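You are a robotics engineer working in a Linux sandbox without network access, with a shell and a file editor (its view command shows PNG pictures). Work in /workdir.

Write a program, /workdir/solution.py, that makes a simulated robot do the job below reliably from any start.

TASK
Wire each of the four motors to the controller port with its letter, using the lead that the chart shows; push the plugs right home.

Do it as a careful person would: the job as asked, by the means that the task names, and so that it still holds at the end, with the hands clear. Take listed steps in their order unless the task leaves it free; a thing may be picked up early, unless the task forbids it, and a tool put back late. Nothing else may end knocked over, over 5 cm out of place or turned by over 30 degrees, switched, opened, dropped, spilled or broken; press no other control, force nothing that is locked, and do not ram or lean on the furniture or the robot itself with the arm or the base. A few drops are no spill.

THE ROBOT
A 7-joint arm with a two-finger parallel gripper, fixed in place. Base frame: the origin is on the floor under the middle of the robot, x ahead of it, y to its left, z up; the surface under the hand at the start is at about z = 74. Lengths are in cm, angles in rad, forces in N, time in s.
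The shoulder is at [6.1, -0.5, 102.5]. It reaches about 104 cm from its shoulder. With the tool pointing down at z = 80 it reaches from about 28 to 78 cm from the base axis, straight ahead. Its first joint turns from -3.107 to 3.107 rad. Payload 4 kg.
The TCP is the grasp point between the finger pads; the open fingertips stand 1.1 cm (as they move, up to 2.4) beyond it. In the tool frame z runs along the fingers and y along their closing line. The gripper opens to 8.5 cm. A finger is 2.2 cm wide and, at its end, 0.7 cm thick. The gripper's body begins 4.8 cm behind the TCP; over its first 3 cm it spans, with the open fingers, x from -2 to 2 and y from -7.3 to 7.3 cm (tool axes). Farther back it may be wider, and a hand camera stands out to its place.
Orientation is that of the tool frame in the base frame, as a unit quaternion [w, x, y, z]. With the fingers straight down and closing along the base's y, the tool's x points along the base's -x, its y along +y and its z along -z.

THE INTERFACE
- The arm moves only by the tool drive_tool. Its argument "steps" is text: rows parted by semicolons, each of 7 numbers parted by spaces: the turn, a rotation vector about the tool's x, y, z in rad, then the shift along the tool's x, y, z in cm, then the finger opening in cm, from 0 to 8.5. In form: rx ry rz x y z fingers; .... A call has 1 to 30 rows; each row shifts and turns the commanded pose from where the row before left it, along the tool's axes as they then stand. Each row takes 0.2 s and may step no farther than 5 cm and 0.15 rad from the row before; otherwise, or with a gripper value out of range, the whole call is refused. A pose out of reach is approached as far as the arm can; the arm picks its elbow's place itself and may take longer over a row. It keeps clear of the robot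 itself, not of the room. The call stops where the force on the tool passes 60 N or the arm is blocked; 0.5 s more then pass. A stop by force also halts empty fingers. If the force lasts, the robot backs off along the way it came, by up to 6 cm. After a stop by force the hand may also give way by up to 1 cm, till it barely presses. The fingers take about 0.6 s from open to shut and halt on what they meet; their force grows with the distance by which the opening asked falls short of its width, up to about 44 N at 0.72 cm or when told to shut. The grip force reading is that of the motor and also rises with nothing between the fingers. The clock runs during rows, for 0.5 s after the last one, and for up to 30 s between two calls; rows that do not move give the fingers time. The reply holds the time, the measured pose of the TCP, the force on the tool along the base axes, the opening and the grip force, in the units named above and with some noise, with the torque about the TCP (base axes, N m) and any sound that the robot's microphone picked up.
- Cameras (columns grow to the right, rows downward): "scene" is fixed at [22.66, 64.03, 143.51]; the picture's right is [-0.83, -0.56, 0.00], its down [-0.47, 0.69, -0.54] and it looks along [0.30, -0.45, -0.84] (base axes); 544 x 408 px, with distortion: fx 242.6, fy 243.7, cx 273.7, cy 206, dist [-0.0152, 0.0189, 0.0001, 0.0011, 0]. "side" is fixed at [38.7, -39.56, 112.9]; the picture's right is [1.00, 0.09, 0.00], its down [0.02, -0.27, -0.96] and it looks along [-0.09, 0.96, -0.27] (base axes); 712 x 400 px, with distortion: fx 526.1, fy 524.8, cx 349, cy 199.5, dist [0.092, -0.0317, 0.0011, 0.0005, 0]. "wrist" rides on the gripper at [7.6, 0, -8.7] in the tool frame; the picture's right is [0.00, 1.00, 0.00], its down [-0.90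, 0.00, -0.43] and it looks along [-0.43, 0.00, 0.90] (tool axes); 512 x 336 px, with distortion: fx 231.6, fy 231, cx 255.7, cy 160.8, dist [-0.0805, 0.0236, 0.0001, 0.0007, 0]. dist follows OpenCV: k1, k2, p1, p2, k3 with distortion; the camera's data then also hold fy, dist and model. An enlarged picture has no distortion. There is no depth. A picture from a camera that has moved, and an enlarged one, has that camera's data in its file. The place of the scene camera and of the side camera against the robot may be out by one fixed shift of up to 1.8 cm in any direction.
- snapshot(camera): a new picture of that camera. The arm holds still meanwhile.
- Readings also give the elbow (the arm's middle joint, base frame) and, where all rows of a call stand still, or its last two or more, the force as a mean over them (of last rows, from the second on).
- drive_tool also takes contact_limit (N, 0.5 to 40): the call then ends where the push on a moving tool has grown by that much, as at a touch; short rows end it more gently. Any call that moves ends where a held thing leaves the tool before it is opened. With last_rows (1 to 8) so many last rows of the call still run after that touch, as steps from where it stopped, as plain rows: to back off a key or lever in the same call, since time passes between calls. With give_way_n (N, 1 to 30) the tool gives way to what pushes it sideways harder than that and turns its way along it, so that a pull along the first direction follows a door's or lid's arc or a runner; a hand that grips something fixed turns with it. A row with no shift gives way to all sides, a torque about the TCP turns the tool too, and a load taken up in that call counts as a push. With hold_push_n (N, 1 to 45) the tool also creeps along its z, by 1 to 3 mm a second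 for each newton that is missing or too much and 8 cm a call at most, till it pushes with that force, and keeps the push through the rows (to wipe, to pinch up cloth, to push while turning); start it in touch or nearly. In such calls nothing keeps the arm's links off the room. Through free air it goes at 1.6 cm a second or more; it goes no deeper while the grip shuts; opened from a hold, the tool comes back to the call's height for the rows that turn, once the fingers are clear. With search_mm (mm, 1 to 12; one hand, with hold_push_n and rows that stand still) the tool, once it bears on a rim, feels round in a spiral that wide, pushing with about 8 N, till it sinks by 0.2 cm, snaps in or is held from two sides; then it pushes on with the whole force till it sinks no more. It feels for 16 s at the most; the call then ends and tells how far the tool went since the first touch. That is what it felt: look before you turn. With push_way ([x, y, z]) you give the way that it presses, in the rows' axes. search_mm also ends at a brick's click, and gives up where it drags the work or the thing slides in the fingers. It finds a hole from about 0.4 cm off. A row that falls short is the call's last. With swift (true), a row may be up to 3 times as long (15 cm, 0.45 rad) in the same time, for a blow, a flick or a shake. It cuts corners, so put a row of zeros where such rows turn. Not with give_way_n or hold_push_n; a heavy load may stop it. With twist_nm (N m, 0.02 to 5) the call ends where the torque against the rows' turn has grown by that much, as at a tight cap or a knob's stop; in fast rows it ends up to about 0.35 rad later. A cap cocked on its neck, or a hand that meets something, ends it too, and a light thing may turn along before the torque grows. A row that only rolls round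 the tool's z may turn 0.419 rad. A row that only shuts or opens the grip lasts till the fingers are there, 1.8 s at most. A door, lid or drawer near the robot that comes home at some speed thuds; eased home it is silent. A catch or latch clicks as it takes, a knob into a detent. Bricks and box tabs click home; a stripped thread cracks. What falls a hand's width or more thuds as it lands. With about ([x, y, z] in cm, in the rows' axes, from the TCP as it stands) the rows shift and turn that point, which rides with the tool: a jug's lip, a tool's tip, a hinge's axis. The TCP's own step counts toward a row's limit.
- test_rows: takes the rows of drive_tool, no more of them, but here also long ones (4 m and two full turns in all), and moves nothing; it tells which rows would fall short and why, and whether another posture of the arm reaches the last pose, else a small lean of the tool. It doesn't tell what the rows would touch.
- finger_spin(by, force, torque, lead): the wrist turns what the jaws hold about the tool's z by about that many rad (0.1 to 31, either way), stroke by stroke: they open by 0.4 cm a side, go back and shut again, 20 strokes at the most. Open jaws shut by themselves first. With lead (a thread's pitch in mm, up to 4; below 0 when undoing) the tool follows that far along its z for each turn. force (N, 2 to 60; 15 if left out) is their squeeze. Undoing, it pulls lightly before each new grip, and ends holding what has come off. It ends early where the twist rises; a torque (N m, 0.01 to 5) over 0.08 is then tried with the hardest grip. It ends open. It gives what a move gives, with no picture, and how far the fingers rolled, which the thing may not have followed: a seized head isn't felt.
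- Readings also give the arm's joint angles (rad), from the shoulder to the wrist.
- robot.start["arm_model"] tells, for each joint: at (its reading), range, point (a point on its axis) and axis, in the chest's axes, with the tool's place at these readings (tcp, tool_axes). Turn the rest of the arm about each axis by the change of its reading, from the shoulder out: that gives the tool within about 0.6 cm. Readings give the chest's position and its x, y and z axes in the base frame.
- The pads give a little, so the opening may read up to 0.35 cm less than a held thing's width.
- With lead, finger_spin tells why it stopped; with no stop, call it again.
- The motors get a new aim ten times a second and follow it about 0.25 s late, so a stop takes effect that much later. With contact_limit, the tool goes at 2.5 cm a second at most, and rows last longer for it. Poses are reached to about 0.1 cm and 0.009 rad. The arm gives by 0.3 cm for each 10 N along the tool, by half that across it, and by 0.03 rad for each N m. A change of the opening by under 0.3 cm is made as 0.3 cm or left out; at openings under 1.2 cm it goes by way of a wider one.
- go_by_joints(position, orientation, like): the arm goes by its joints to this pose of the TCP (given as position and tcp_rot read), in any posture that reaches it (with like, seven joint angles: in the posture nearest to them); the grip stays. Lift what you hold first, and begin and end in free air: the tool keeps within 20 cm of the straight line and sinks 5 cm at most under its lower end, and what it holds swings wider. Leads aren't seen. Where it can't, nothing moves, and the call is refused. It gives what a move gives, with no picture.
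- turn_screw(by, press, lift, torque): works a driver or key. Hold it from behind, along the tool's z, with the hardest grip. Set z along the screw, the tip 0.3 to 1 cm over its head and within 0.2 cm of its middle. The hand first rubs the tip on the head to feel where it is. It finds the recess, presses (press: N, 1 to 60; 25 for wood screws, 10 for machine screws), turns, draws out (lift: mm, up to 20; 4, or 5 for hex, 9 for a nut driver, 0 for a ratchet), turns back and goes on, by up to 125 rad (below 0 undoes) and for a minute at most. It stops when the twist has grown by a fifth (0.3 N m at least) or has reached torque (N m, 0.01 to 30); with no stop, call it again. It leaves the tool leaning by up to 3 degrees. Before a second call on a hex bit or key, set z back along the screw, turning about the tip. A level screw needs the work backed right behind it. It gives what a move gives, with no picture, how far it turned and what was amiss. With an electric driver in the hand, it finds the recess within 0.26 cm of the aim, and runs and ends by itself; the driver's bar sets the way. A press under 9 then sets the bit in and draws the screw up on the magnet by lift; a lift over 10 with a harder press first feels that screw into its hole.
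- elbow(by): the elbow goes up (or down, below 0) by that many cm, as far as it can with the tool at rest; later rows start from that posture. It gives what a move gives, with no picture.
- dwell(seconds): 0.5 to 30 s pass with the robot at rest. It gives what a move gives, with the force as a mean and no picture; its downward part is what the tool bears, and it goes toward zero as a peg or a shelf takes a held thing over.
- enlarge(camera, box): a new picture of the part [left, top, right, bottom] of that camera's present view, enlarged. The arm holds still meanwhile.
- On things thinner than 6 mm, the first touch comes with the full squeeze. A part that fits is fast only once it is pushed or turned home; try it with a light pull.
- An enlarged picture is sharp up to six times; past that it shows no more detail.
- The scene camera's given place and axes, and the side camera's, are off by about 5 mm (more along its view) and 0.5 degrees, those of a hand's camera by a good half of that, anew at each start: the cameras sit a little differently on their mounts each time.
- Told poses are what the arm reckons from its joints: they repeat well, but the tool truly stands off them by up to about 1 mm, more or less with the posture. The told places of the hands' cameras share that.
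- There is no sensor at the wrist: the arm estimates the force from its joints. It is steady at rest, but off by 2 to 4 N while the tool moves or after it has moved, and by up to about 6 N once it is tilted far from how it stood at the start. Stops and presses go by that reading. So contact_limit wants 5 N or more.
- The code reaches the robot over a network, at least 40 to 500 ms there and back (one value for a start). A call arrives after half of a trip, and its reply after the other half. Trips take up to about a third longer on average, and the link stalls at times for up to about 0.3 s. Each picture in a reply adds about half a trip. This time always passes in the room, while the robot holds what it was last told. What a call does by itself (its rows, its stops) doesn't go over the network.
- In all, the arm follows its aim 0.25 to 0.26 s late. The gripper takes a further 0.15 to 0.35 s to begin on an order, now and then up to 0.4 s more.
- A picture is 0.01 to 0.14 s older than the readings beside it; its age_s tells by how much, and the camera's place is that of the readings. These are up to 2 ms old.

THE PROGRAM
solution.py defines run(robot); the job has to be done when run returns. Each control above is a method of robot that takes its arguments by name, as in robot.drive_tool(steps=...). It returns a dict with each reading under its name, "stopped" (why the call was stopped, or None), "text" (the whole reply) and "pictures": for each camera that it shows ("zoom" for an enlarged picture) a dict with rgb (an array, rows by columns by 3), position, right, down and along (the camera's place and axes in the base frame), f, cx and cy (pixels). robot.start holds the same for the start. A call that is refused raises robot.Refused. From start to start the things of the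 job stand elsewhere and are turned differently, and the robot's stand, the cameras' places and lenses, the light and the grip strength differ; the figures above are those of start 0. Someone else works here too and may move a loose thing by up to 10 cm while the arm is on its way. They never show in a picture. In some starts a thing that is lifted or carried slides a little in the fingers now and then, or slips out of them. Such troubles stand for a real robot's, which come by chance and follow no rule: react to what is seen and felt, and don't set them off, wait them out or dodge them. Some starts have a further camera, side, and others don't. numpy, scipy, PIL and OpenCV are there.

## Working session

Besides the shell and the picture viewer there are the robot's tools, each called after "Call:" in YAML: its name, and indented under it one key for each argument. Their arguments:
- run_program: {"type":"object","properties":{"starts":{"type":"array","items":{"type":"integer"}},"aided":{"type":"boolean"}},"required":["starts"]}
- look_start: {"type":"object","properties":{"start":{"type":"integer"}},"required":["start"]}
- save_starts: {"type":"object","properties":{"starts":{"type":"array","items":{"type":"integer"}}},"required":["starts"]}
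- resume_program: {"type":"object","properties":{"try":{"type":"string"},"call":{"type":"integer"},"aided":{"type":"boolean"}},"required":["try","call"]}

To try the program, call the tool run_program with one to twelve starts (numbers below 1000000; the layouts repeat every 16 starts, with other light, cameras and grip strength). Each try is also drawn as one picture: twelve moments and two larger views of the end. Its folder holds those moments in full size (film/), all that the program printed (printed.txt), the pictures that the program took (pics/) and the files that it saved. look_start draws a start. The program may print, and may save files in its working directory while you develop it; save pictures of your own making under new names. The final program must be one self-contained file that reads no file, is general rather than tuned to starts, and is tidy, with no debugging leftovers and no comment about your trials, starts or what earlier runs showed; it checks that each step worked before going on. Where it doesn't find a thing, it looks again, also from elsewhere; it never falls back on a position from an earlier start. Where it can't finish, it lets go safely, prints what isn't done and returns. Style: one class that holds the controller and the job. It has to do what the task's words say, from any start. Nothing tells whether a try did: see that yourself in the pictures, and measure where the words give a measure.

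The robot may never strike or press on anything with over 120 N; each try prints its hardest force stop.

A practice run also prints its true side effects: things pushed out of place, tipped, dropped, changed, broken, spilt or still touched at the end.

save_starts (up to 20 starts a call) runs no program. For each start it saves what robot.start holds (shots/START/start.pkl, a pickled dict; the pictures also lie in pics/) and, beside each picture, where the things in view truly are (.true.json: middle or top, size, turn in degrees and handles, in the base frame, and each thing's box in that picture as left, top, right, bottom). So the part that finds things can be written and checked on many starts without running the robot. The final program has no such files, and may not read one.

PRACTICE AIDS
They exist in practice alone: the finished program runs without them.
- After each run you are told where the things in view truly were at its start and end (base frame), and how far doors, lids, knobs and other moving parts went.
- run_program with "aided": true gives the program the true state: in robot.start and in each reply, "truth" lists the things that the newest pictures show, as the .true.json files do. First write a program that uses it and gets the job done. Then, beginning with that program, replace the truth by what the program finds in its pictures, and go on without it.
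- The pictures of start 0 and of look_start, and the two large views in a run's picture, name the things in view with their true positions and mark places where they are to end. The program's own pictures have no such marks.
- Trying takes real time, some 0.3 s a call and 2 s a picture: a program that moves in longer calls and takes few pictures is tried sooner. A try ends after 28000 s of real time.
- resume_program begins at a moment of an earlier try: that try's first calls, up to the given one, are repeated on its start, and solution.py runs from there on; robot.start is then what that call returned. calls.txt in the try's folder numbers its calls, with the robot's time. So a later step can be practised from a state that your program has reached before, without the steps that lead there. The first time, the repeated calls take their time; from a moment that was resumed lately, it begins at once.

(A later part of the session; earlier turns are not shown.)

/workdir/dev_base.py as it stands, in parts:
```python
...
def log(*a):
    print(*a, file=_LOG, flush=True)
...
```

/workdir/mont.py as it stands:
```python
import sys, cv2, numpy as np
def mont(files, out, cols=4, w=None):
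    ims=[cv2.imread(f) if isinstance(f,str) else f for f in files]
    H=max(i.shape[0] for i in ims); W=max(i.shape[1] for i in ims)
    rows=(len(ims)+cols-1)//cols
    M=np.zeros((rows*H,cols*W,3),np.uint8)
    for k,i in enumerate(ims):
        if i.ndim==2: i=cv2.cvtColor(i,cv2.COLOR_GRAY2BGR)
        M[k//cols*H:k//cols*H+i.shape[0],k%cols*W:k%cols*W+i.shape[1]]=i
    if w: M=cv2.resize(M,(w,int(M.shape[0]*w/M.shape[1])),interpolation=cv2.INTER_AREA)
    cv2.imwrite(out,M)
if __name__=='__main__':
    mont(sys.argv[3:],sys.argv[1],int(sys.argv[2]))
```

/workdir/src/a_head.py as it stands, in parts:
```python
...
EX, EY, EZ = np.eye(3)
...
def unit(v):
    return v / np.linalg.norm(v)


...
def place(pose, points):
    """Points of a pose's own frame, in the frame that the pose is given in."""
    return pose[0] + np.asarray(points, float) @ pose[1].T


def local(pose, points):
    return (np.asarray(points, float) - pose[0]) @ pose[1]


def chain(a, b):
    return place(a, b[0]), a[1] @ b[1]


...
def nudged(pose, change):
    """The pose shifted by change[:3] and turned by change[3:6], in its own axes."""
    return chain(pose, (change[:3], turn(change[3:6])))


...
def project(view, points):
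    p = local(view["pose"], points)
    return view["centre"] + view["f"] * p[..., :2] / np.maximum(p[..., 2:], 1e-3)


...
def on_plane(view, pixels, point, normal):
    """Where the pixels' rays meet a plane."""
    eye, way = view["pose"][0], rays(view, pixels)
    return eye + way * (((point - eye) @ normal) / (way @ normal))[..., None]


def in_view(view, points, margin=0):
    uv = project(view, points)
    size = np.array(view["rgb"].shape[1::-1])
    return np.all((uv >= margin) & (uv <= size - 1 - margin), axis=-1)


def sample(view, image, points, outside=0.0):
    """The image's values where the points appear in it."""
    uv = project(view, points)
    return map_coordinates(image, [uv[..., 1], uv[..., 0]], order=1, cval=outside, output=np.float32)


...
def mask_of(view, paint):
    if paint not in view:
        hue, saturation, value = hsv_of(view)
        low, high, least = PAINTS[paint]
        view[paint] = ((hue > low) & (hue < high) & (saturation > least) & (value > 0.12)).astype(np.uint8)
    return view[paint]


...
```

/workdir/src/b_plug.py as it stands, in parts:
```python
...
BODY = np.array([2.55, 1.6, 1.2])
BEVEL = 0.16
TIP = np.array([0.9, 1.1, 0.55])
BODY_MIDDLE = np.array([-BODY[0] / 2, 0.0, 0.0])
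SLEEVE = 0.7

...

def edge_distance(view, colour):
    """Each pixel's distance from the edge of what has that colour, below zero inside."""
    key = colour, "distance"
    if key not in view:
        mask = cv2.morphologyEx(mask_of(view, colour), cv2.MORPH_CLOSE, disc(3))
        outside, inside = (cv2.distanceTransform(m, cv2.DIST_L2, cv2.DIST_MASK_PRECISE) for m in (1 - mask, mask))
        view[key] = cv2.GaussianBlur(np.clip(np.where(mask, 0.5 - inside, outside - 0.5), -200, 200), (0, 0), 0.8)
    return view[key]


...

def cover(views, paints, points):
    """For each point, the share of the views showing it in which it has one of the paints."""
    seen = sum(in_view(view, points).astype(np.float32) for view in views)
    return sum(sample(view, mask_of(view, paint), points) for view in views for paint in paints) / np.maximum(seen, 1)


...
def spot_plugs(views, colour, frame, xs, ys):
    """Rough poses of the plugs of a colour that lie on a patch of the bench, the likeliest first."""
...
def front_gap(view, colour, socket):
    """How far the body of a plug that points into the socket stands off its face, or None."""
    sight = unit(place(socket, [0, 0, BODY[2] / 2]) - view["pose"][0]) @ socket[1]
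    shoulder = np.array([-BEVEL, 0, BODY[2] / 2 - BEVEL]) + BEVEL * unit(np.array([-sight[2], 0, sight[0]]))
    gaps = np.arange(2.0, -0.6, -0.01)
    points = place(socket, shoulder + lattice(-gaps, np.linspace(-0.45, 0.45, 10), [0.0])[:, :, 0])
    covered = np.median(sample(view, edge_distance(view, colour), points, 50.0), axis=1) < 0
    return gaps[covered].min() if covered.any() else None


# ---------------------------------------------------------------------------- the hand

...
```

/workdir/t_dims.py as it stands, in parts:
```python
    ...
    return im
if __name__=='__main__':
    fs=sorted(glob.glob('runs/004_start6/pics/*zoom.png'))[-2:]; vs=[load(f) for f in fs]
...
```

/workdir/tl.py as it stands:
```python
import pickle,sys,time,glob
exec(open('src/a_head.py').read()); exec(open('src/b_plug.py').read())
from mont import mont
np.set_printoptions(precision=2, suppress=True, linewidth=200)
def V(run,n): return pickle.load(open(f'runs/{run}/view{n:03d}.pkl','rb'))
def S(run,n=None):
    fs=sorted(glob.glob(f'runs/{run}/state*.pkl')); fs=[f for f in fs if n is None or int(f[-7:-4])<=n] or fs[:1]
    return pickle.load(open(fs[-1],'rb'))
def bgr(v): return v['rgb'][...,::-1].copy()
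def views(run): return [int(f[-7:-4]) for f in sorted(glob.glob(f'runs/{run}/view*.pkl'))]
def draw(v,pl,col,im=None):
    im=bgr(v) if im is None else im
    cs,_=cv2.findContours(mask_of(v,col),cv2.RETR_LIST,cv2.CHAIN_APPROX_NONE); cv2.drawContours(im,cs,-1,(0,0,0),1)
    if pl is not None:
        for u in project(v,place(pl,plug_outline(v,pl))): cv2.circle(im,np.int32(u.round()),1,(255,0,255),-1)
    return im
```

```bash
cd /workdir && grep -vE "^  #[0-9]+ (red|green|blue|yellow) " runs/011_start6/log.txt | cut -c1-200 | head -90; grep -E "^  #[0-9]+ (red|green|blue|yellow) " runs/011_start6/log.txt | tail -8
```

```text
rail [55.81  1.11 73.99] [0. 0. 0.] {'red': [1, 2], 'green': [0, 3], 'blue': [4, 7], 'yellow': [5, 6]}
CONNECT #35 t=60.1 blue 7 [-3.11 20.8   0.6 ] rpy [0.  0.  2.2]
  lean 0.25
  #40 measured ('[-2.71 21.27  0.34] rpy [ 0.2 -0.8  5.4]', array([0., 0.], dtype=float32))
   #43 drive 71.6 [51.12, 22.18, 76.76] [-1.5, -0.8, -0.3] 1.6 [ 0.02  0.89 -0.77  1.89 -1.86 -0.7  -1.51] ['mean force: [-1.38, -0.77, -0.26]']
  #44 held [-1.29  0.15  2.84] [ 0.1 13.6 -0.2] q 0.83 w 1.60
  #44 held [-1.42  0.13  2.96] [ 0.2 10.2  0.2] q 0.90 w 1.60
  #50 held [-1.42  0.12  2.95] [0.2 8.7 0.2] q 0.92 w 1.60
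  socket True [-0.03 -0.01 -0.04]
   #54 drive 108.2 [53.7, -23.51, 80.34] [-1.2, 0.3, -3.4] 1.6 [-1.08  0.97 -0.99  1.7  -2.14 -0.83 -0.29] ["stopped in row 21: the force on the tool changed by as much as was asked; the commanded pos
  #53 push from [-1.14 -0.01  0.11] to [-0.29  0.   -0.05] [-1.2, 0.3, -3.4]
  gap 0.29
   #56 drive 109.8 [53.44, -23.49, 80.34] [-3.1, -0.5, -4.3] 1.6 [-1.09  0.96 -0.98  1.73 -2.12 -0.79 -0.31] ["stopped in row 3: the force on the tool changed by as much as was asked; the commanded po
  #57 held [-1.41  0.13  3.05] [ 0.1 11.4  0.1] q 0.94 w 1.60
  socket False [0. 0. 0.]
   #61 drive 118.8 [54.01, -23.5, 80.25] [-3.3, -0.8, -2.7] 1.6 [-1.1   0.96 -0.98  1.74 -2.11 -0.76 -0.32] ['heard: snap', "stopped in row 24: the force on the tool changed by as much as was asked; t
  #60 push from [-1.15  0.06  0.02] to [ 0.16  0.01 -0.14] [-3.3, -0.8, -2.7]
  gap -0.05
   #63 drive 120.6 [54.05, -23.46, 80.39] [-0.1, -0.7, -1.3] 2.48 [-1.1   0.96 -0.98  1.75 -2.1  -0.73 -0.33] ['mean force: [-1.23, -0.9, -1.82]']
  -> OK
CONNECT #67 t=125.6 green 0 [-8.62 -3.92  0.6 ] rpy [0.  0.  6.3]
  lean 0.25
  #72 measured ('[-8.36 -3.78  0.54] rpy [-0.4  1.9  7. ]', array([0., 0.], dtype=float32))
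   #75 drive 137.3 [45.46, -2.94, 76.74] [0.6, -1.6, -0.8] 1.6 [-0.59  0.72 -0.65  2.26 -1.58 -0.35 -1.27] ['mean force: [0.51, -1.49, -0.92]']
  #76 held [-1.29  0.18  2.61] [ 0.  16.3  0.2] q 0.71 w 1.60
  #76 held [-1.63  0.16  2.94] [-0.1  9.2 -0.4] q 0.93 w 1.60
  #81 held [-1.73  0.13  3.04] [-0.1  7.4 -0. ] q 0.98 w 1.60
  socket True [-0.02  0.07 -0.03]
   #85 drive 166.2 [53.75, 25.49, 80.13] [5.5, -0.6, -5.9] 1.6 [ 0.12  0.86 -0.74  1.72 -2.07 -0.79 -1.41] ['heard: snap', "stopped in row 20: the force on the tool changed by as much as was asked; th
  #84 push from [-1.28  0.    0.  ] to [ 0.    0.01 -0.05] [5.5, -0.6, -5.9]
  gap -0.02
   #87 drive 168.4 [53.75, 25.49, 80.14] [1.1, -1.4, -3.3] 2.48 [ 0.12  0.86 -0.74  1.72 -2.07 -0.79 -1.41] ['mean force: [0.94, -1.52, -3.34]']
  -> OK
CONNECT #91 t=172.6 blue 4 [-19.41   4.72   0.6 ] rpy [ 0.   0.  94.2]
  lean 0.25
  #96 measured ('[-19.56   5.15   0.51] rpy [ 1.1 -1.  95.1]', array([0., 0.], dtype=float32))
   #99 drive 185.3 [36.42, 4.16, 76.69] [0.1, -2.6, -1.3] 1.6 [-0.9   1.13 -1.29  2.28 -1.87 -0.86  0.46] ['mean force: [0.09, -2.59, -1.32]']
  #100 held [-1.23  0.11  2.57] [-0.1 13.1 -0. ] q 0.55 w 1.60
  #100 held [-1.38  0.14  3.03] [-0.1 12.5 -0.1] q 0.82 w 1.60
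  #104 held [-1.49  0.15  2.82] [-0.2  7.6 -0.4] q 0.95 w 1.60
  socket True [-0.04 -0.01 -0.06]
   #107 drive 205.7 [53.34, -1.21, 80.04] [-2.3, -0.2, -2.0] 1.6 [-0.58  0.85 -0.89  1.85 -2.15 -0.79 -0.83] ["stopped in row 14: the force on the tool changed by as much as was asked; the commanded p
  #106 push from [-1.16 -0.03 -0.04] to [-0.84 -0.02 -0.03] [-2.3, -0.2, -2.0]
  gap 1.04
  #111 held [-1.53  0.15  2.86] [-0.2  7.  -0.5] q 0.97 w 1.60
  socket True [0.01 0.02 0.02]
   #113 drive 214.2 [53.36, -1.17, 80.07] [-1.8, -0.6, -3.3] 1.6 [-0.58  0.85 -0.88  1.85 -2.17 -0.79 -0.82] ["stopped in row 15: the force on the tool changed by as much as was asked; the commanded p
  #112 push from [-1.19  0.03 -0.02] to [-0.8  -0.   -0.06] [-1.8, -0.6, -3.3]
  gap 1.06
  #116 held [-1.53  0.15  2.86] [-0.2  7.  -0.6] q 0.95 w 1.60
  socket True [-0.01 -0.02 -0.01]
   #119 drive 222.5 [53.36, -1.2, 80.04] [-1.5, -0.1, -1.9] 1.6 [-0.58  0.85 -0.88  1.84 -2.18 -0.79 -0.81] ["stopped in row 15: the force on the tool changed by as much as was asked; the commanded po
  #118 push from [-1.17 -0.03 -0.  ] to [-0.81  0.   -0.09] [-1.5, -0.1, -1.9]
  gap 1.07
  #122 held [-1.53  0.14  2.88] [-0.1  7.7 -0.3] q 0.95 w 1.60
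  socket True [-0.02  0.01 -0.03]
   #126 drive 231.7 [53.31, -1.16, 80.06] [-1.2, -0.6, -2.1] 1.6 [-0.58  0.84 -0.87  1.86 -2.17 -0.76 -0.81] ["stopped in row 15: the force on the tool changed by as much as was asked; the commanded p
  #125 push from [-1.22  0.03 -0.05] to [-0.8   0.03 -0.03] [-1.2, -0.6, -2.1]
  gap 0.95
   #128 drive 233.5 [53.4, -1.13, 80.07] [0.6, -0.6, -2.0] 2.48 [-0.58  0.84 -0.86  1.87 -2.16 -0.76 -0.82] ['mean force: [-0.24, -0.79, -1.82]']
  -> FAILED
CONNECT #132 t=237.1 yellow 5 [-15.19 -16.61   0.6 ] rpy [0.  0.  4.2]
  lean 0.25
  #137 measured ('[-14.94 -16.66   0.48] rpy [ 1.4 -4.9  0.6]', array([0., 0.], dtype=float32))
   #140 drive 248.5 [38.79, -15.67, 76.76] [-0.6, -1.8, -1.4] 1.6 [-0.99  0.68 -0.58  2.34 -1.52 -0.22 -1.03] ['mean force: [-0.01, -1.91, -1.47]']
  #141 held [-1.37  0.14  2.72] [0.1 9.5 0.1] q 0.77 w 1.60
  #141 held [-1.41  0.14  2.77] [0.1 9.2 0.2] q 0.77 w 1.60
  #145 held [-1.44  0.15  2.84] [ 0.  11.2 -0.2] q 0.85 w 1.60
  socket True [-0.04 -0.02 -0.05]
   #147 drive 270.1 [53.96, -5.62, 80.3] [-2.3, -0.3, -3.6] 1.6 [-0.66  0.81 -0.82  1.89 -2.15 -0.67 -0.73] ['heard: snap', "stopped in row 24: the force on the tool changed by as much as was asked; t
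  #146 push from [-1.2   0.04  0.01] to [ 0.09 -0.01 -0.06] [-2.3, -0.3, -3.6]
  gap -0.59
   #149 drive 271.9 [54.05, -5.56, 80.41] [0.2, -1.0, -4.5] 2.48 [-0.67  0.8  -0.82  1.9  -2.15 -0.66 -0.74] ['mean force: [-0.55, -1.07, -4.46]']
  -> OK
CONNECT #153 t=275.8 yellow 6 [-15.03 -28.17   0.6 ] rpy [  0.    0.  -68.5]
  lean 0.25
  #158 measured ('[-14.81 -28.39   0.53] rpy [ -0.3   1.  -64.9]', array([0., 0.], dtype=float32))
   #161 drive 288.1 [40.18, -25.47, 76.72] [0.4, -2.2, -1.5] 1.6 [-0.75  0.67 -0.29  2.14 -1.96 -0.35 -1.72] ['mean force: [0.45, -2.23, -1.56]']
  #162 held [-1.35  0.13  2.62] [-0.3 15.4  0.1] q 0.62 w 1.60
  #162 held [-1.4   0.13  2.65] [-0.2 13.2  0.3] q 0.64 w 1.60
  #166 held [-1.56  0.15  2.83] [-0.3 11.1 -0.2] q 0.86 w 1.60
  socket True [-0.03  0.06 -0.04]
   #170 drive 310.6 [53.82, -15.49, 80.21] [-2.8, -2.7, -3.2] 1.6 [-0.91  0.86 -0.88  1.84 -2.13 -0.69 -0.52] ['heard: snap', "stopped in row 23: the force on the tool changed by as much as was asked;
  #169 push from [-1.21 -0.05  0.09] to [ 0.09  0.   -0.06] [-2.8, -2.7, -3.2]
  gap -0.08
   #172 drive 312.3 [53.86, -15.5, 80.25] [-2.0, -1.3, -2.1] 2.48 [-0.92  0.86 -0.88  1.85 -2.12 -0.67 -0.53] ['mean force: [-2.3, -2.11, -2.49]']
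  -> OK
CONNECT #176 t=316.1 green 3 [-10.81  -2.68   0.6 ] rpy [  0.    0.  -60.6]
  lean 0.25
  #181 measured ('[-10.68  -2.86   0.59] rpy [ -0.    2.  -60.5]', array([0.05, 0.  ], dtype=float32))
  #211 red []
  #211 blue [[-2.8, -2.1, 27.3]]
  #214 red []
  #214 blue [[-2.8, -2.1, 27.4]]
  #217 red []
  #217 blue [[-2.8, -2.1, 27.7]]
  #220 red []
  #220 blue [[-2.8, -2.2, 27.7]]
```

View /workdir/runs/011_start6/film.png

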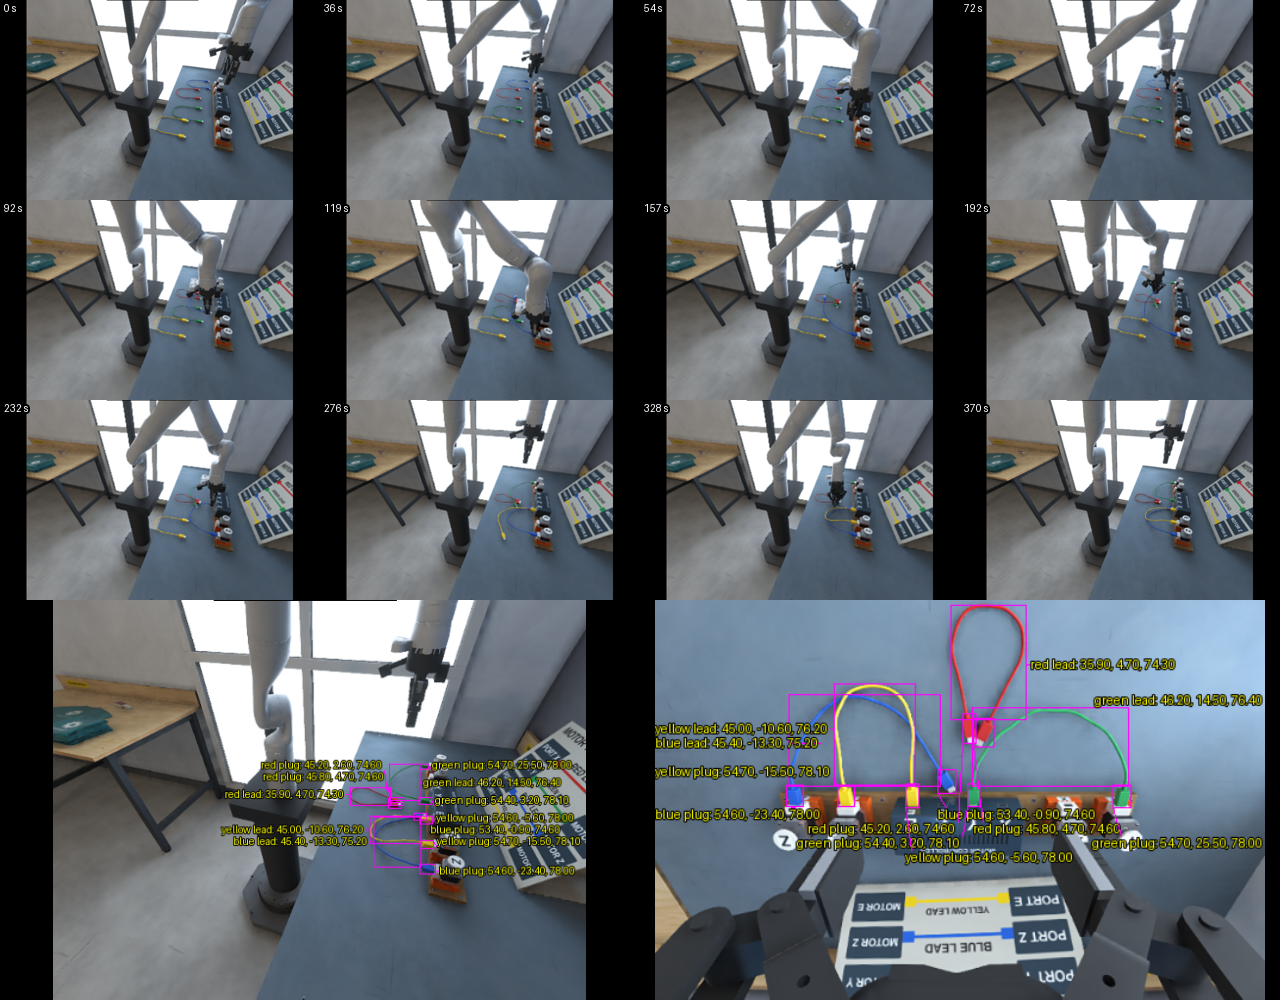

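```bash
cd /workdir && python3 - <<'EOF'
exec(open('tl.py').read())
print(views('011_start6'))
ims=[]
for n,c in ((94,'blue'),(96,'blue'),(100,'blue'),(104,'blue'),(108,'blue'),(76,'green'),(81,'green'),(141,'yellow'),(148,'yellow')):
    ims.append(draw(V('011_start6',n),None,c))
mont(ims,'v/a.png',3)
EOF
```

```text
[2, 3, 7, 9, 11, 13, 15, 17, 19, 21, 23, 25, 27, 28, 29, 30, 31, 32, 34, 35, 38, 40, 44, 50, 55, 57, 62, 66, 67, 70, 72, 76, 81, 86, 90, 91, 94, 96, 100, 104, 108, 111, 114, 116, 120, 122, 127, 131, 132, 135, 137, 141, 145, 148, 152, 153, 156, 158, 162, 166, 171, 175, 176, 179, 181, 185, 189, 194, 198, 199, 201, 202, 204, 205, 207, 208, 210, 211, 213, 214, 216, 217, 219, 220, 222, 223]
```

View /workdir/v/a.png

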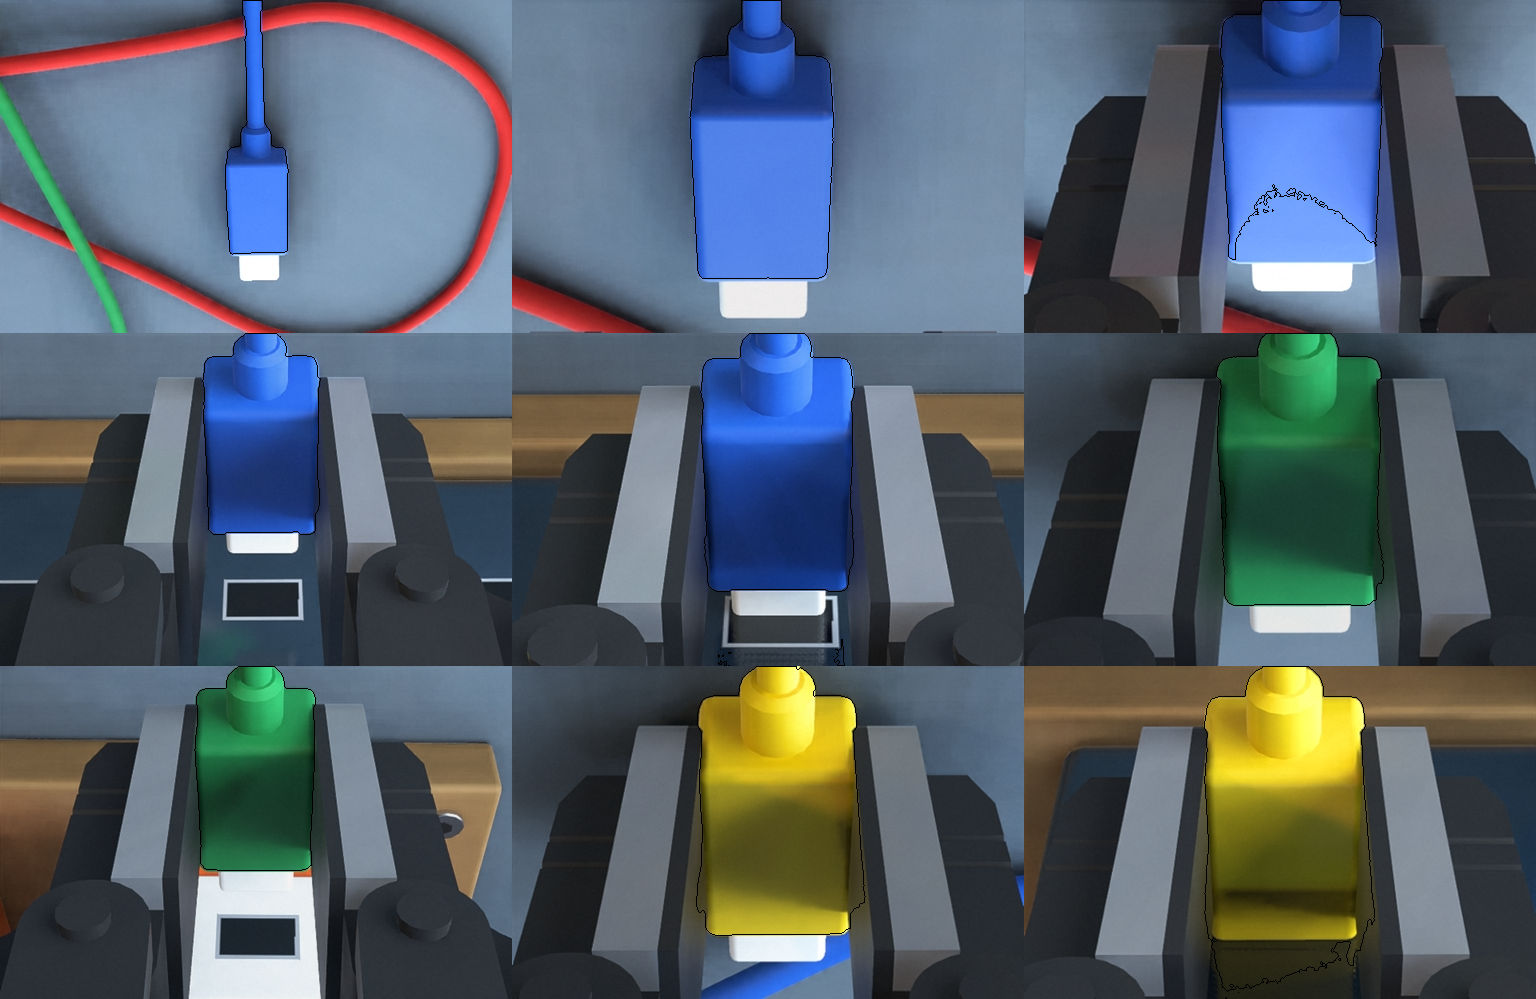

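```bash
cd /workdir && sed -n 78,88p runs/011_start6/calls.txt; cat > exp1.py <<'EOF'
import numpy as np
from scipy.spatial.transform import Rotation
def run(robot):
    st={'r':robot.start}
    def pose():
        w,x,y,z=st['r']['tcp_rot']; return np.array(st['r']['position']),Rotation.from_quat([x,y,z,w]).as_matrix()
    def go(p,step=0.4,**kw):
        q,R=pose(); n=int(np.linalg.norm(p-q)/step)+1; d=(p-q)@R/n
        st['r']=robot.drive_tool(steps='; '.join(['0 0 0 %.4f %.4f %.4f 0'%tuple(d)]*n),**kw)
    def extra(): return [l[:230] for l in st['r']['text'].split('\n') if not l.startswith(('clock','position','tcp_rot','force','torque','width','gripper_force','joint','elbow','chest','truth'))]
    P=pose()[0].copy(); print('P',P)
    X=np.array([1.,0,0])
    def stand(off):
        go(np.array([P[0]-0.3,*pose()[0][1:]]),0.2)
        for i in range(4):
            go(P+off)
            if np.linalg.norm(pose()[0]-P-off)<0.04: break
    for off in ([0,0,0],[0,0,.15],[0,0,-.15],[0,.15,0],[0,-.15,0],[0,0,.25],[0,0,-.25],[0,.25,0],[0,0,.35],[0,0,-.35]):
        off=np.array(off,float); stand(off); a=pose()[0]-P
        go(pose()[0]+2.0*X,0.1,contact_limit=13)
        print(a.round(2),'->',(pose()[0]-P).round(2),'snap' in st['r']['text'])
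    for off in ([0,0,-.35],[0,.3,.2]):
        stand(np.array(off,float)); go(pose()[0]+1.0*X,0.1,contact_limit=6); print('touch',(pose()[0]-P).round(2))
        st['r']=robot.drive_tool(steps='; '.join(['0 0 0 0 0 0 0']*3),hold_push_n=14,search_mm=5,push_way=(X@pose()[1]).tolist())
        print('search',st['r']['clock'],(pose()[0]-P).round(2),st['r']['force'],extra())
    stand(np.zeros(3))
    for i in range(26):
        R=pose()[1]; st['r']=robot.drive_tool(steps='0 0 0 %.4f %.4f %.4f 0'%tuple(0.13*X@R))
        print(i,(pose()[0]-P).round(2),st['r']['force'],extra() or '')
        if st['r']['force'][0]<-34: break
    for i in range(3):
        go(pose()[0]-2.0*X,0.1,contact_limit=10+10*i); print('pull',(pose()[0]-P).round(2),st['r']['force'],extra())
EOF
cp exp1.py solution.py
```

```text
78 151.2 s drive_tool
79 156.8 s drive_tool
80 157.7 s drive_tool
81 157.9 s enlarge
82 159.6 s drive_tool
83 160.5 s drive_tool
84 161.4 s drive_tool
85 166.2 s drive_tool
86 166.4 s enlarge
87 168.4 s drive_tool
88 170.2 s drive_tool
```

Call:
resume_program:
  try: "011_start6"
  call: 84
  aided: true

```text
start 6: the program ran to its end; ended at 327 s after 97 calls; force stops 0; side effects: mw green lead a is still touched; picture: runs/012_start6/film.png
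truly, at the start (base frame, cm): blue lead middle [41.4, 26.8, 74.3]; blue plug middle [50.9, 33.1, 74.6], turned -85.0 degrees; blue plug middle [51.8, 22.1, 74.6], turned -85.0 degrees; red lead middle [35.0, 11.3, 74.3]; red plug middle [44.1, 18.1, 74.6], turned -83.0 degrees; red plug middle [45.6, 7.2, 74.6], turned -83.0 degrees; green lead middle [37.1, -9.3, 74.3]; green plug middle [46.4, -3.0, 74.6], turned -83.0 degrees; green plug middle [47.7, -13.9, 74.6], turned -83.0 degrees; yellow lead middle [29.8, -21.3, 74.3]; yellow plug middle [39.6, -15.7, 74.6], turned -90.0 degrees; yellow plug middle [39.7, -26.7, 74.6], turned -90.0 degrees; wiring chart middle [84.2, 1.3, 87.3], turned -87.0 degrees
truly, at the end (base frame, cm): blue lead middle [41.8, -12.4, 75.6]; blue plug middle [36.4, 4.9, 74.6], turned 5.0 degrees; blue plug middle [54.6, -23.5, 78.1], turned -92.0 degrees; red lead middle [35.9, 4.7, 74.3]; red plug middle [45.7, 4.5, 74.6], turned -116.0 degrees; red plug middle [45.3, 2.3, 74.6], turned -81.0 degrees; green lead middle [40.5, 15.4, 75.4]; green plug middle [50.4, 25.3, 77.8], turned -88.0 degrees; green plug middle [44.4, -0.7, 74.7], turned -153.0 degrees; yellow lead middle [29.8, -21.3, 74.3]; yellow plug middle [39.6, -15.7, 74.6], turned -90.0 degrees; yellow plug middle [39.7, -26.7, 74.6], turned -90.0 degrees; wiring chart middle [84.2, 1.3, 87.3], turned -87.0 degrees
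P [52.49 25.49 80.21]
[ 0.02 -0.02 -0.05] -> [ 0.59  0.01 -0.06] False
[-0.02  0.06  0.22] -> [0.37 0.08 0.18] False
[ 0.08 -0.03 -0.07] -> [ 0.57 -0.03 -0.07] False
[0.07 0.1  0.06] -> [ 0.57  0.02 -0.01] False
[ 0.01 -0.17  0.  ] -> [ 0.73 -0.06 -0.04] False
[-0.03  0.    0.3 ] -> [0.4  0.04 0.3 ] False
[-0.05 -0.01 -0.16] -> [ 0.47  0.03 -0.09] False
[-0.06  0.26 -0.05] -> [ 0.41  0.27 -0.06] False
[ 0.   -0.04  0.41] -> [0.4  0.03 0.35] False
[ 0.02  0.02 -0.34] -> [ 0.41  0.03 -0.38] False
touch [ 0.36  0.   -0.35]
search 265.9 [ 0.89 -0.07  0.04] [1.0, -1.5, -1.5] ['mean force: [-8.03, -1.42, -0.29]', 'the tool went since the first touch: [0.5, -0.11, 0.41]', 'stopped in row 3: it sank and bears again, or is held from two sides; the commanded pose is now the measured one']
touch [0.51 0.38 0.22]
search 288.6 [ 1.   -0.12  0.24] [0.6, -0.4, -2.5] ['mean force: [-8.43, -0.2, -2.26]', 'the tool went since the first touch: [0.48, -0.5, -0.01]', 'stopped in row 3: it sank and bears again, or is held from two sides; the commanded pose is now the measured one']
0 [ 0.14  0.02 -0.05] [0.7, -2.4, -3.1] 
1 [ 0.23  0.07 -0.05] [-0.3, -1.7, -3.2] 
2 [ 0.41 -0.03 -0.02] [0.3, -0.3, -3.3] 
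3 [ 0.52 -0.01 -0.06] [0.5, 0.1, -1.8] 
4 [ 0.65  0.02 -0.05] [0.5, -0.8, -2.6] 
5 [ 0.66  0.01 -0.04] [-1.5, -0.1, -2.2] 
6 [ 0.67  0.02 -0.03] [-5.0, -1.3, -0.8] 
7 [ 0.68  0.02 -0.03] [-7.1, -1.3, -0.5] 
8 [ 0.68  0.02 -0.02] [-9.0, -2.0, 0.2] 
9 [ 0.69  0.02 -0.02] [-10.9, -1.6, 0.4] 
10 [ 0.69  0.02 -0.01] [-12.6, -2.2, 0.9] 
11 [0.7  0.02 0.  ] [-16.0, -2.5, 2.0] 
12 [0.7  0.04 0.02] [-17.6, -3.0, 2.9] 
13 [0.7  0.04 0.03] [-19.0, -3.4, 3.4] 
14 [0.71 0.04 0.03] [-20.7, -3.2, 3.9] 
15 [0.72 0.05 0.03] [-22.6, -3.7, 4.4] 
16 [0.73 0.06 0.04] [-26.4, -4.4, 5.7] 
17 [0.74 0.07 0.05] [-28.1, -5.2, 6.5] 
18 [0.74 0.07 0.05] [-29.9, -4.8, 6.7] 
19 [0.75 0.08 0.05] [-31.9, -5.5, 9.0] 
20 [0.74 0.1  0.04] [-33.7, -4.6, 8.2] 
21 [0.75 0.11 0.04] [-35.1, -4.8, 8.0] 
pull [ 0.7   0.08 -0.08] [-5.7, 1.0, -1.7] []
pull [-0.9  -0.16 -0.15] [2.3, -0.8, -1.3] []
pull [-2.73 -0.28 -0.23] [1.7, 0.4, -2.6] []
```

```bash
cd /workdir && python3 - <<'EOF'
s=open('exp1.py').read()
s=s[:s.index("    for off in ([0,0,0]")]+'''
    out=[]
    for i in range(26):
        R=pose()[1]; st['r']=robot.drive_tool(steps='0 0 0 %.4f %.4f %.4f 0'%tuple(0.13*X@R))
        out.append('%.2f/%.0f%s'%((pose()[0]-P)[0],-st['r']['force'][0],'S' if 'snap' in st['r']['text'] else ''))
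        if st['r']['force'][0]<-28: break
    print(' '.join(out)); out=[]
    for i in range(45):
        R=pose()[1]; st['r']=robot.drive_tool(steps='0 0 0 %.4f %.4f %.4f 0'%tuple(-0.16*X@R))
        out.append('%.2f/%.0f%s'%((pose()[0]-P)[0],-st['r']['force'][0],extra() or ''))
        if (pose()[0]-P)[0]<0.2: break
    print(' '.join(out))
    R0=pose()[1]; tip=np.array([1.3+0.9,0,-2.15])
    for rv in ([0,.1,0],[0,-.1,0],[0,0,.1],[0,.2,0]):
        go(np.array([P[0]-0.5,*pose()[0][1:]]),0.2)
        T=Rotation.from_rotvec(rv).as_matrix(); d=Rotation.from_matrix(pose()[1].T@T@R0).as_rotvec()/3
        st['r']=robot.drive_tool(steps='; '.join(['%.4f %.4f %.4f 0 0 0 0'%tuple(d)]*3))
        off=tip-T@tip
        for i in range(4):
            go(P+off)
            if np.linalg.norm(pose()[0]-P-off)<0.04: break
        a=pose()[0]-P-off; go(pose()[0]+3.4*X,0.12,contact_limit=28); print(rv,a.round(2),(pose()[0]-P-off).round(2),extra()[:1])
        go(pose()[0]-3*X,0.12); print('   out',(pose()[0]-P-off).round(2),extra())
'''
open('solution.py','w').write(s)
EOF
```

```text
(no output)
```

Call:
resume_program:
  try: "011_start6"
  call: 84
  aided: true

```text
start 6: the program ran to its end; ended at 271 s after 72 calls; force stops 0; side effects: mw green lead a is still touched; picture: runs/013_start6/film.png
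truly, at the start (base frame, cm): blue lead middle [41.4, 26.8, 74.3]; blue plug middle [50.9, 33.1, 74.6], turned -85.0 degrees; blue plug middle [51.8, 22.1, 74.6], turned -85.0 degrees; red lead middle [35.0, 11.3, 74.3]; red plug middle [44.1, 18.1, 74.6], turned -83.0 degrees; red plug middle [45.6, 7.2, 74.6], turned -83.0 degrees; green lead middle [37.1, -9.3, 74.3]; green plug middle [46.4, -3.0, 74.6], turned -83.0 degrees; green plug middle [47.7, -13.9, 74.6], turned -83.0 degrees; yellow lead middle [29.8, -21.3, 74.3]; yellow plug middle [39.6, -15.7, 74.6], turned -90.0 degrees; yellow plug middle [39.7, -26.7, 74.6], turned -90.0 degrees; wiring chart middle [84.2, 1.3, 87.3], turned -87.0 degrees
truly, at the end (base frame, cm): blue lead middle [41.8, -12.4, 75.6]; blue plug middle [36.4, 4.9, 74.6], turned 5.0 degrees; blue plug middle [54.6, -23.5, 78.1], turned -92.0 degrees; red lead middle [35.9, 4.6, 74.3]; red plug middle [45.7, 4.5, 74.6], turned -115.0 degrees; red plug middle [45.3, 2.3, 74.6], turned -80.0 degrees; green lead middle [41.0, 15.5, 75.9]; green plug middle [51.1, 25.5, 78.4], turned -89.0 degrees; green plug middle [44.5, -0.8, 74.7], turned -152.0 degrees; yellow lead middle [29.8, -21.3, 74.3]; yellow plug middle [39.6, -15.7, 74.6], turned -90.0 degrees; yellow plug middle [39.7, -26.7, 74.6], turned -90.0 degrees; wiring chart middle [84.2, 1.3, 87.3], turned -87.0 degrees
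P [52.49 25.49 80.21]
0.18/-1 0.27/0 0.39/0 0.44/1 0.53/3 0.57/4 0.57/6 0.59/9 0.62/11 0.62/13 0.80/14 0.83/16 0.89/18 0.90/20 1.29/14S 1.29/16 1.29/20 1.30/21 1.30/23 1.31/25 1.31/26 1.32/30
1.32/27 1.32/25 1.31/22 1.31/20 1.30/16 1.30/12 1.29/10 1.29/6 1.28/4 1.28/0 1.27/-2 1.26/-6 1.26/-8 1.26/-10 1.15/-12 0.94/-11 0.22/-1['heard: pop'] 0.11/-2
[0, 0.1, 0] [-0.02 -0.02  0.  ] [0.89 0.01 0.04] ["stopped in row 20: the force on the tool changed by as much as was asked; the commanded pose now lies on the row's line, as far along as the tool got"]
   out [-2.01 -0.01  0.13] []
[0, -0.1, 0] [0.08 0.   0.02] [ 0.63  0.04 -0.08] ["stopped in row 18: the force on the tool changed by as much as was asked; the commanded pose now lies on the row's line, as far along as the tool got"]
   out [-2.37  0.02 -0.04] []
[0, 0, 0.1] [ 0.03  0.03 -0.08] [ 0.94 -0.04 -0.04] ["stopped in row 22: the force on the tool changed by as much as was asked; the commanded pose now lies on the row's line, as far along as the tool got"]
   out [-1.93 -0.08 -0.01] []
[0, 0.2, 0] [-0.03 -0.06  0.01] [ 0.68 -0.01  0.11] ["stopped in row 19: the force on the tool changed by as much as was asked; the commanded pose now lies on the row's line, as far along as the tool got"]
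   out [-2.37 -0.03  0.04] []
```

```bash
cd /workdir && python3 - <<'EOF'
s=open('src/b_plug.py').read()
a=s.index('def edge_distance'); b=s.index('def cover(')
s=s[:a]+'''def tint_of(view, colour):
    """How much of a colour each pixel has; it falls steeply at the edge of a thing of that colour."""
    if (colour, "tint") not in view:
        red, green, blue = cv2.split(cv2.GaussianBlur(view["rgb"].astype(np.float32), (0, 0), 0.9))
        view[colour, "tint"] = np.maximum(0, {
            "red": red - np.maximum(green, blue), "green": green - np.maximum(red, blue),
            "blue": blue - np.maximum(red, green), "yellow": np.minimum(red, green) - blue,
            "white": np.minimum(np.minimum(red, green), blue)}[colour])
    return view[colour, "tint"]


def box_outline(eye, middle, size, bevel):
    """Points on the outline of a rounded box as seen from the eye, and their outward normals."""
    core = size / 2 - bevel
    points, normals = [], []
    for axis, signs in itertools.product(range(3), itertools.product((-1, 1), repeat=2)):
        others = [(axis + 1) % 3, (axis + 2) % 3]
        facing = np.array(signs) * (eye - middle)[others] > core[others]
        if facing[0] != facing[1]:
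            edge = np.zeros((int(core[axis] * (10 if axis == 0 else 24)) + 2, 3))
            edge[:, others] = np.array(signs) * core[others]
            edge[:, axis] = np.linspace(-0.95, 0.95, len(edge)) * core[axis]
            normal = unit(np.cross(np.eye(3)[axis], edge[0] + middle - eye))
            normal *= np.sign(normal @ edge[0])
            points.append(edge + middle + bevel * normal)
            normals.append(np.tile(normal, (len(edge), 1)))
    return np.concatenate(points), np.concatenate(normals)


def in_line_with(eye, points, middle, size):
    """Whether the lines of sight to the points pass through a box."""
    ways = points - eye + 1e-9
    near, far = np.sort([(middle - size / 2 - eye) / ways, (middle + size / 2 - eye) / ways], axis=0)
    return near.max(axis=1) < far.min(axis=1)


def plug_outline(view, plug, colour):
    """For the body and for the tip: its colour, and points and normals where it stands against the ground."""
    eye = local(plug, view["pose"][0])
    tip_middle, cable = TIP[0] / 2 * EX, np.array([2.4, SLEEVE + 0.16, SLEEVE + 0.1])
    body, tip = box_outline(eye, BODY_MIDDLE, BODY, BEVEL), box_outline(eye, tip_middle, TIP, TIP_BEVEL)
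    hidden = [in_line_with(eye, body[0], -(BODY[0] + cable[0] / 2) * EX, cable)
              | (in_line_with(eye, body[0], tip_middle, TIP + 0.15) & (eye[0] > 0)),
              in_line_with(eye, tip[0], BODY_MIDDLE, BODY + 0.06)]
    shown = [~out & in_view(view, place(plug, part[0]), 3) for part, out in zip((body, tip), hidden)]
    return [(paint, part[0][keep], part[1][keep]) for paint, part, keep in zip((colour, "white"), (body, tip), shown)]


def find_edges(view, paint, points, normals, reach):
    """How far along each normal the paint ends, and how clearly (0 to 1)."""
    offsets = np.linspace(-reach, reach, 41)
    spots = points[:, None] + offsets[:, None] * normals[:, None]
    image = tint_of(view, paint)
    before, after = (sample(view, image, spots + side * normals[:, None]) for side in (-0.025, 0.025))
    drop = np.nan_to_num(before - after) * np.sqrt(np.maximum(before - after, 0) / (before + 20))
    best = (drop * np.exp(-0.7 * (offsets / reach) ** 2)).argmax(axis=1)
    peak = drop[np.arange(len(best)), best]
    weights = np.maximum(drop - 0.6 * peak[:, None], 0) * (np.abs(offsets - offsets[best, None]) < 0.05) + 1e-9
    return weights @ offsets / weights.sum(axis=1), np.clip(peak / 15, 0, 1) ** 2


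def fit_plug(views, colour, guess, spread, reaches=(0.4, 0.25, 0.12, 0.08), gripped=False):
    """The plug's pose that best fits the views, and the share of its outline that they bear out.

    spread is how far the guess may be out: shifts and turns of the body's middle, in its own axes.
    The pads hide a little of a gripped plug's sides, so then the body's width is left open.
    """
    spread = np.array([*spread, 0.1 if gripped else 0.002])
    middle = chain(guess, (BODY_MIDDLE, np.eye(3)))

    def pose_at(change):
        return chain(nudged(middle, change), (-BODY_MIDDLE, np.eye(3)))

    def gaps(change):
        narrowed = points - change[6] * np.outer(sides, EY)
        return ((place(pose_at(change), narrowed) - eyes) * planes).sum(axis=1)

    def residuals(change, scale):
        gap = gaps(change) / scale
        return np.concatenate([np.sqrt(weights) * gap / np.sqrt(1 + 0.3 * gap ** 2), change / spread])

    change = np.zeros(7)
    for reach in reaches:
        plug, found = pose_at(change), []
        for view in views:
            for paint, points, normals in plug_outline(view, plug, colour):
                sides = np.round(normals[:, 1]) * (paint == colour)
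                spots, ways = place(plug, points - change[6] * np.outer(sides, EY)), normals @ plug[1].T
                offsets, weights = find_edges(view, paint, spots, ways, reach)
                sight = spots - view["pose"][0]
                planes = ways - sight * (offsets / (sight ** 2).sum(axis=1))[:, None]
                found.append((points, sides, np.broadcast_to(view["pose"][0], sight.shape), planes, weights))
        points, sides, eyes, planes, weights = map(np.concatenate, zip(*found))
        if weights.sum() < 10:
            return guess, 0.0
        change = least_squares(residuals, change, args=(reach / 4,), x_scale=spread, max_nfev=20).x
    return pose_at(change), float(np.mean(weights * np.exp(-(gaps(change) / 0.04) ** 2)))


'''+s[b:]
s=s.replace("TIP = np.array([0.9, 1.1, 0.55])\n","TIP = np.array([0.9, 1.1, 0.55])\nTIP_BEVEL = 0.06\n")
a=s.index('    gaps = np.arange(2.0, -0.6, -0.01)'); b=s.index('# ---------------------------------------------------------------------------- the hand')
s=s[:a]+'''    points = place(socket, shoulder + np.outer(np.linspace(-0.45, 0.45, 10), EY) - 0.45 * EX)
    offsets, weights = find_edges(view, colour, points, np.tile(socket[1][:, 0], (len(points), 1)), 0.85)
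    return 0.45 - np.median(offsets) if np.median(weights) > 0.3 else None


'''+s[b:]
open('src/b_plug.py','w').write(s)
s=open('tl.py').read()
s=s[:s.index('def draw')]+'''def draw(v,pl,col,im=None):
    im=bgr(v) if im is None else im
    if pl is None:
        cs,_=cv2.findContours(mask_of(v,col),cv2.RETR_LIST,cv2.CHAIN_APPROX_NONE); cv2.drawContours(im,cs,-1,(0,0,0),1)
    else:
        for _,pts,_ in plug_outline(v,pl,col):
            for u in project(v,place(pl,pts)): cv2.circle(im,np.int32(u.round()),1,(255,0,255),-1)
    return im
def ang(R): return np.degrees(Rotation.from_matrix(R).as_euler('ZYX')[::-1]).round(1)
def rough(v,col):
    c=on_plane(v,np.array(v['rgb'].shape[1::-1])/2,np.array([0,0,74.6]),EZ); span=np.arange(-5,5,.05)
    return min(spot_plugs([v],col,(np.array([*c[:2],74.]),np.eye(3)),span,span),key=lambda p:np.linalg.norm(p[0]-c))
'''
open('tl.py','w').write(s)
EOF
cat > t_fit.py <<'EOF'
exec(open('tl.py').read())
from scipy.optimize import minimize
import re
cases=[]
for run in ('011_start6','011_start3'):
    col=None
    for l in open(f'runs/{run}/log.txt'):
        if l.startswith('CONNECT'): col=l.split()[3]
        m=re.match(r'  #(\d+) measured \(',l)
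        if m:
            n=int(m[1]); vs=views(run); i=vs.index(n); cases.append((run,col,[V(run,k) for k in vs[i-1:i+4]],vs[i-1:i+4]))
G=[rough(c[2][0],c[1]) for c in cases]
def allfit(verbose=False):
    qs=[]
    for c,g in zip(cases,G):
        t=time.time(); p,q=fit_plug(c[2][:2],c[1],g,[.5,.5,.4,.3,.15,.3]); qs.append(q); c[2][0]['fit']=p
        if verbose: print(c[0],c[1],c[3],place(p,BODY_MIDDLE),ang(p[1]),round(q,2),round(time.time()-t,2))
    return np.mean(qs)
if __name__=='__main__':
    allfit(True)
    # mean edge offsets by face, to correct the model's sizes
    acc={}
    for c in cases:
        p=c[2][0]['fit']
        for iv,v in enumerate(c[2][:2]):
            for paint,pts,nr in plug_outline(v,p,c[1]):
                o,w=find_edges(v,paint,place(p,pts),nr@p[1].T,.1)
                for oo,ww,n in zip(o,w,nr):
                    k=('tip' if paint=='white' else 'body',iv,'side' if abs(n[1])>.7 else 'front' if n[0]>0 else 'rear')
                    if ww>.5: acc.setdefault(k,[]).append(oo)
    for k in sorted(acc): print(k,len(acc[k]),np.median(acc[k]).round(3),np.std(acc[k]).round(3))
EOF
python3 t_fit.py
```

```text
011_start6 blue [38, 40, 44, 50, 55] [51.77 22.55 74.54] [-6.7  7.8 -1.8] 0.31 0.05
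011_start6 green [70, 72, 76, 81, 86] [46.   -2.66 74.65] [-5.2 -5.1  4.2] 0.23 0.05
011_start6 blue [94, 96, 100, 104, 108] [36.5   4.94 74.2 ] [  1.9 -20.3  96.8] 0.36 0.05
011_start6 yellow [135, 137, 141, 145, 148] [ 39.54 -15.23  74.71] [-7.2  8.8 -7.2] 0.35 0.04
011_start6 yellow [156, 158, 162, 166, 171] [ 40.76 -26.09  74.23] [ -5.9  -3.4 -71.2] 0.36 0.04
011_start6 green [179, 181, 185, 189, 194] [44.77 -0.59 74.37] [ -6.1   2.1 -67.1] 0.27 0.05
011_start3 green [37, 39, 43, 48, 53] [49.18 37.91 74.76] [-5.5  9.9 35.7] 0.27 0.05
011_start3 green [77, 79, 83, 87, 90] [43.97 37.39 74.45] [ -4.1  -0.5 -20.6] 0.29 0.05
011_start3 yellow [104, 106, 110, 114, 119] [54.27 23.42 74.34] [-4.3 -2.2 43.2] 0.36 0.06
011_start3 yellow [146, 148, 152, 156, 161] [62.59 17.34 74.43] [ -5.1  -1.4 -13.8] 0.36 0.05
011_start3 red [169, 171, 175, 179, 183] [40.36 48.78 74.33] [-3.8 -2.5 48.3] 0.34 0.05
011_start3 red [191, 193, 197, 202, 203] [31.43 55.15 74.47] [-6.6  3.9 48.1] 0.34 0.04
('body', 0, 'front') 166 0.071 0.058
('body', 0, 'rear') 15 -0.069 0.006
('body', 0, 'side') 46 0.089 0.076
('body', 1, 'front') 183 0.08 0.072
('body', 1, 'rear') 8 -0.053 0.05
('body', 1, 'side') 8 0.094 0.003
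('tip', 0, 'front') 152 0.065 0.017
('tip', 0, 'side') 147 0.067 0.07
('tip', 1, 'front') 155 0.061 0.013
('tip', 1, 'side') 102 0.057 0.065
```

```bash
cd /workdir && cat > t2.py <<'EOF'
exec(open('t_fit.py').read().split("if __name__")[0])
ims=[]
for k in (1,3):
    c=cases[k]; p,q=fit_plug(c[2][:2],c[1],G[k],[.5,.5,.4,.3,.15,.3])
    ims+=[draw(c[2][0],G[k],c[1]),draw(c[2][0],p,c[1]),draw(c[2][1],p,c[1])]
mont(ims,'v/a.png',3)
EOF
python3 t2.py
```

```text
(no output)
```

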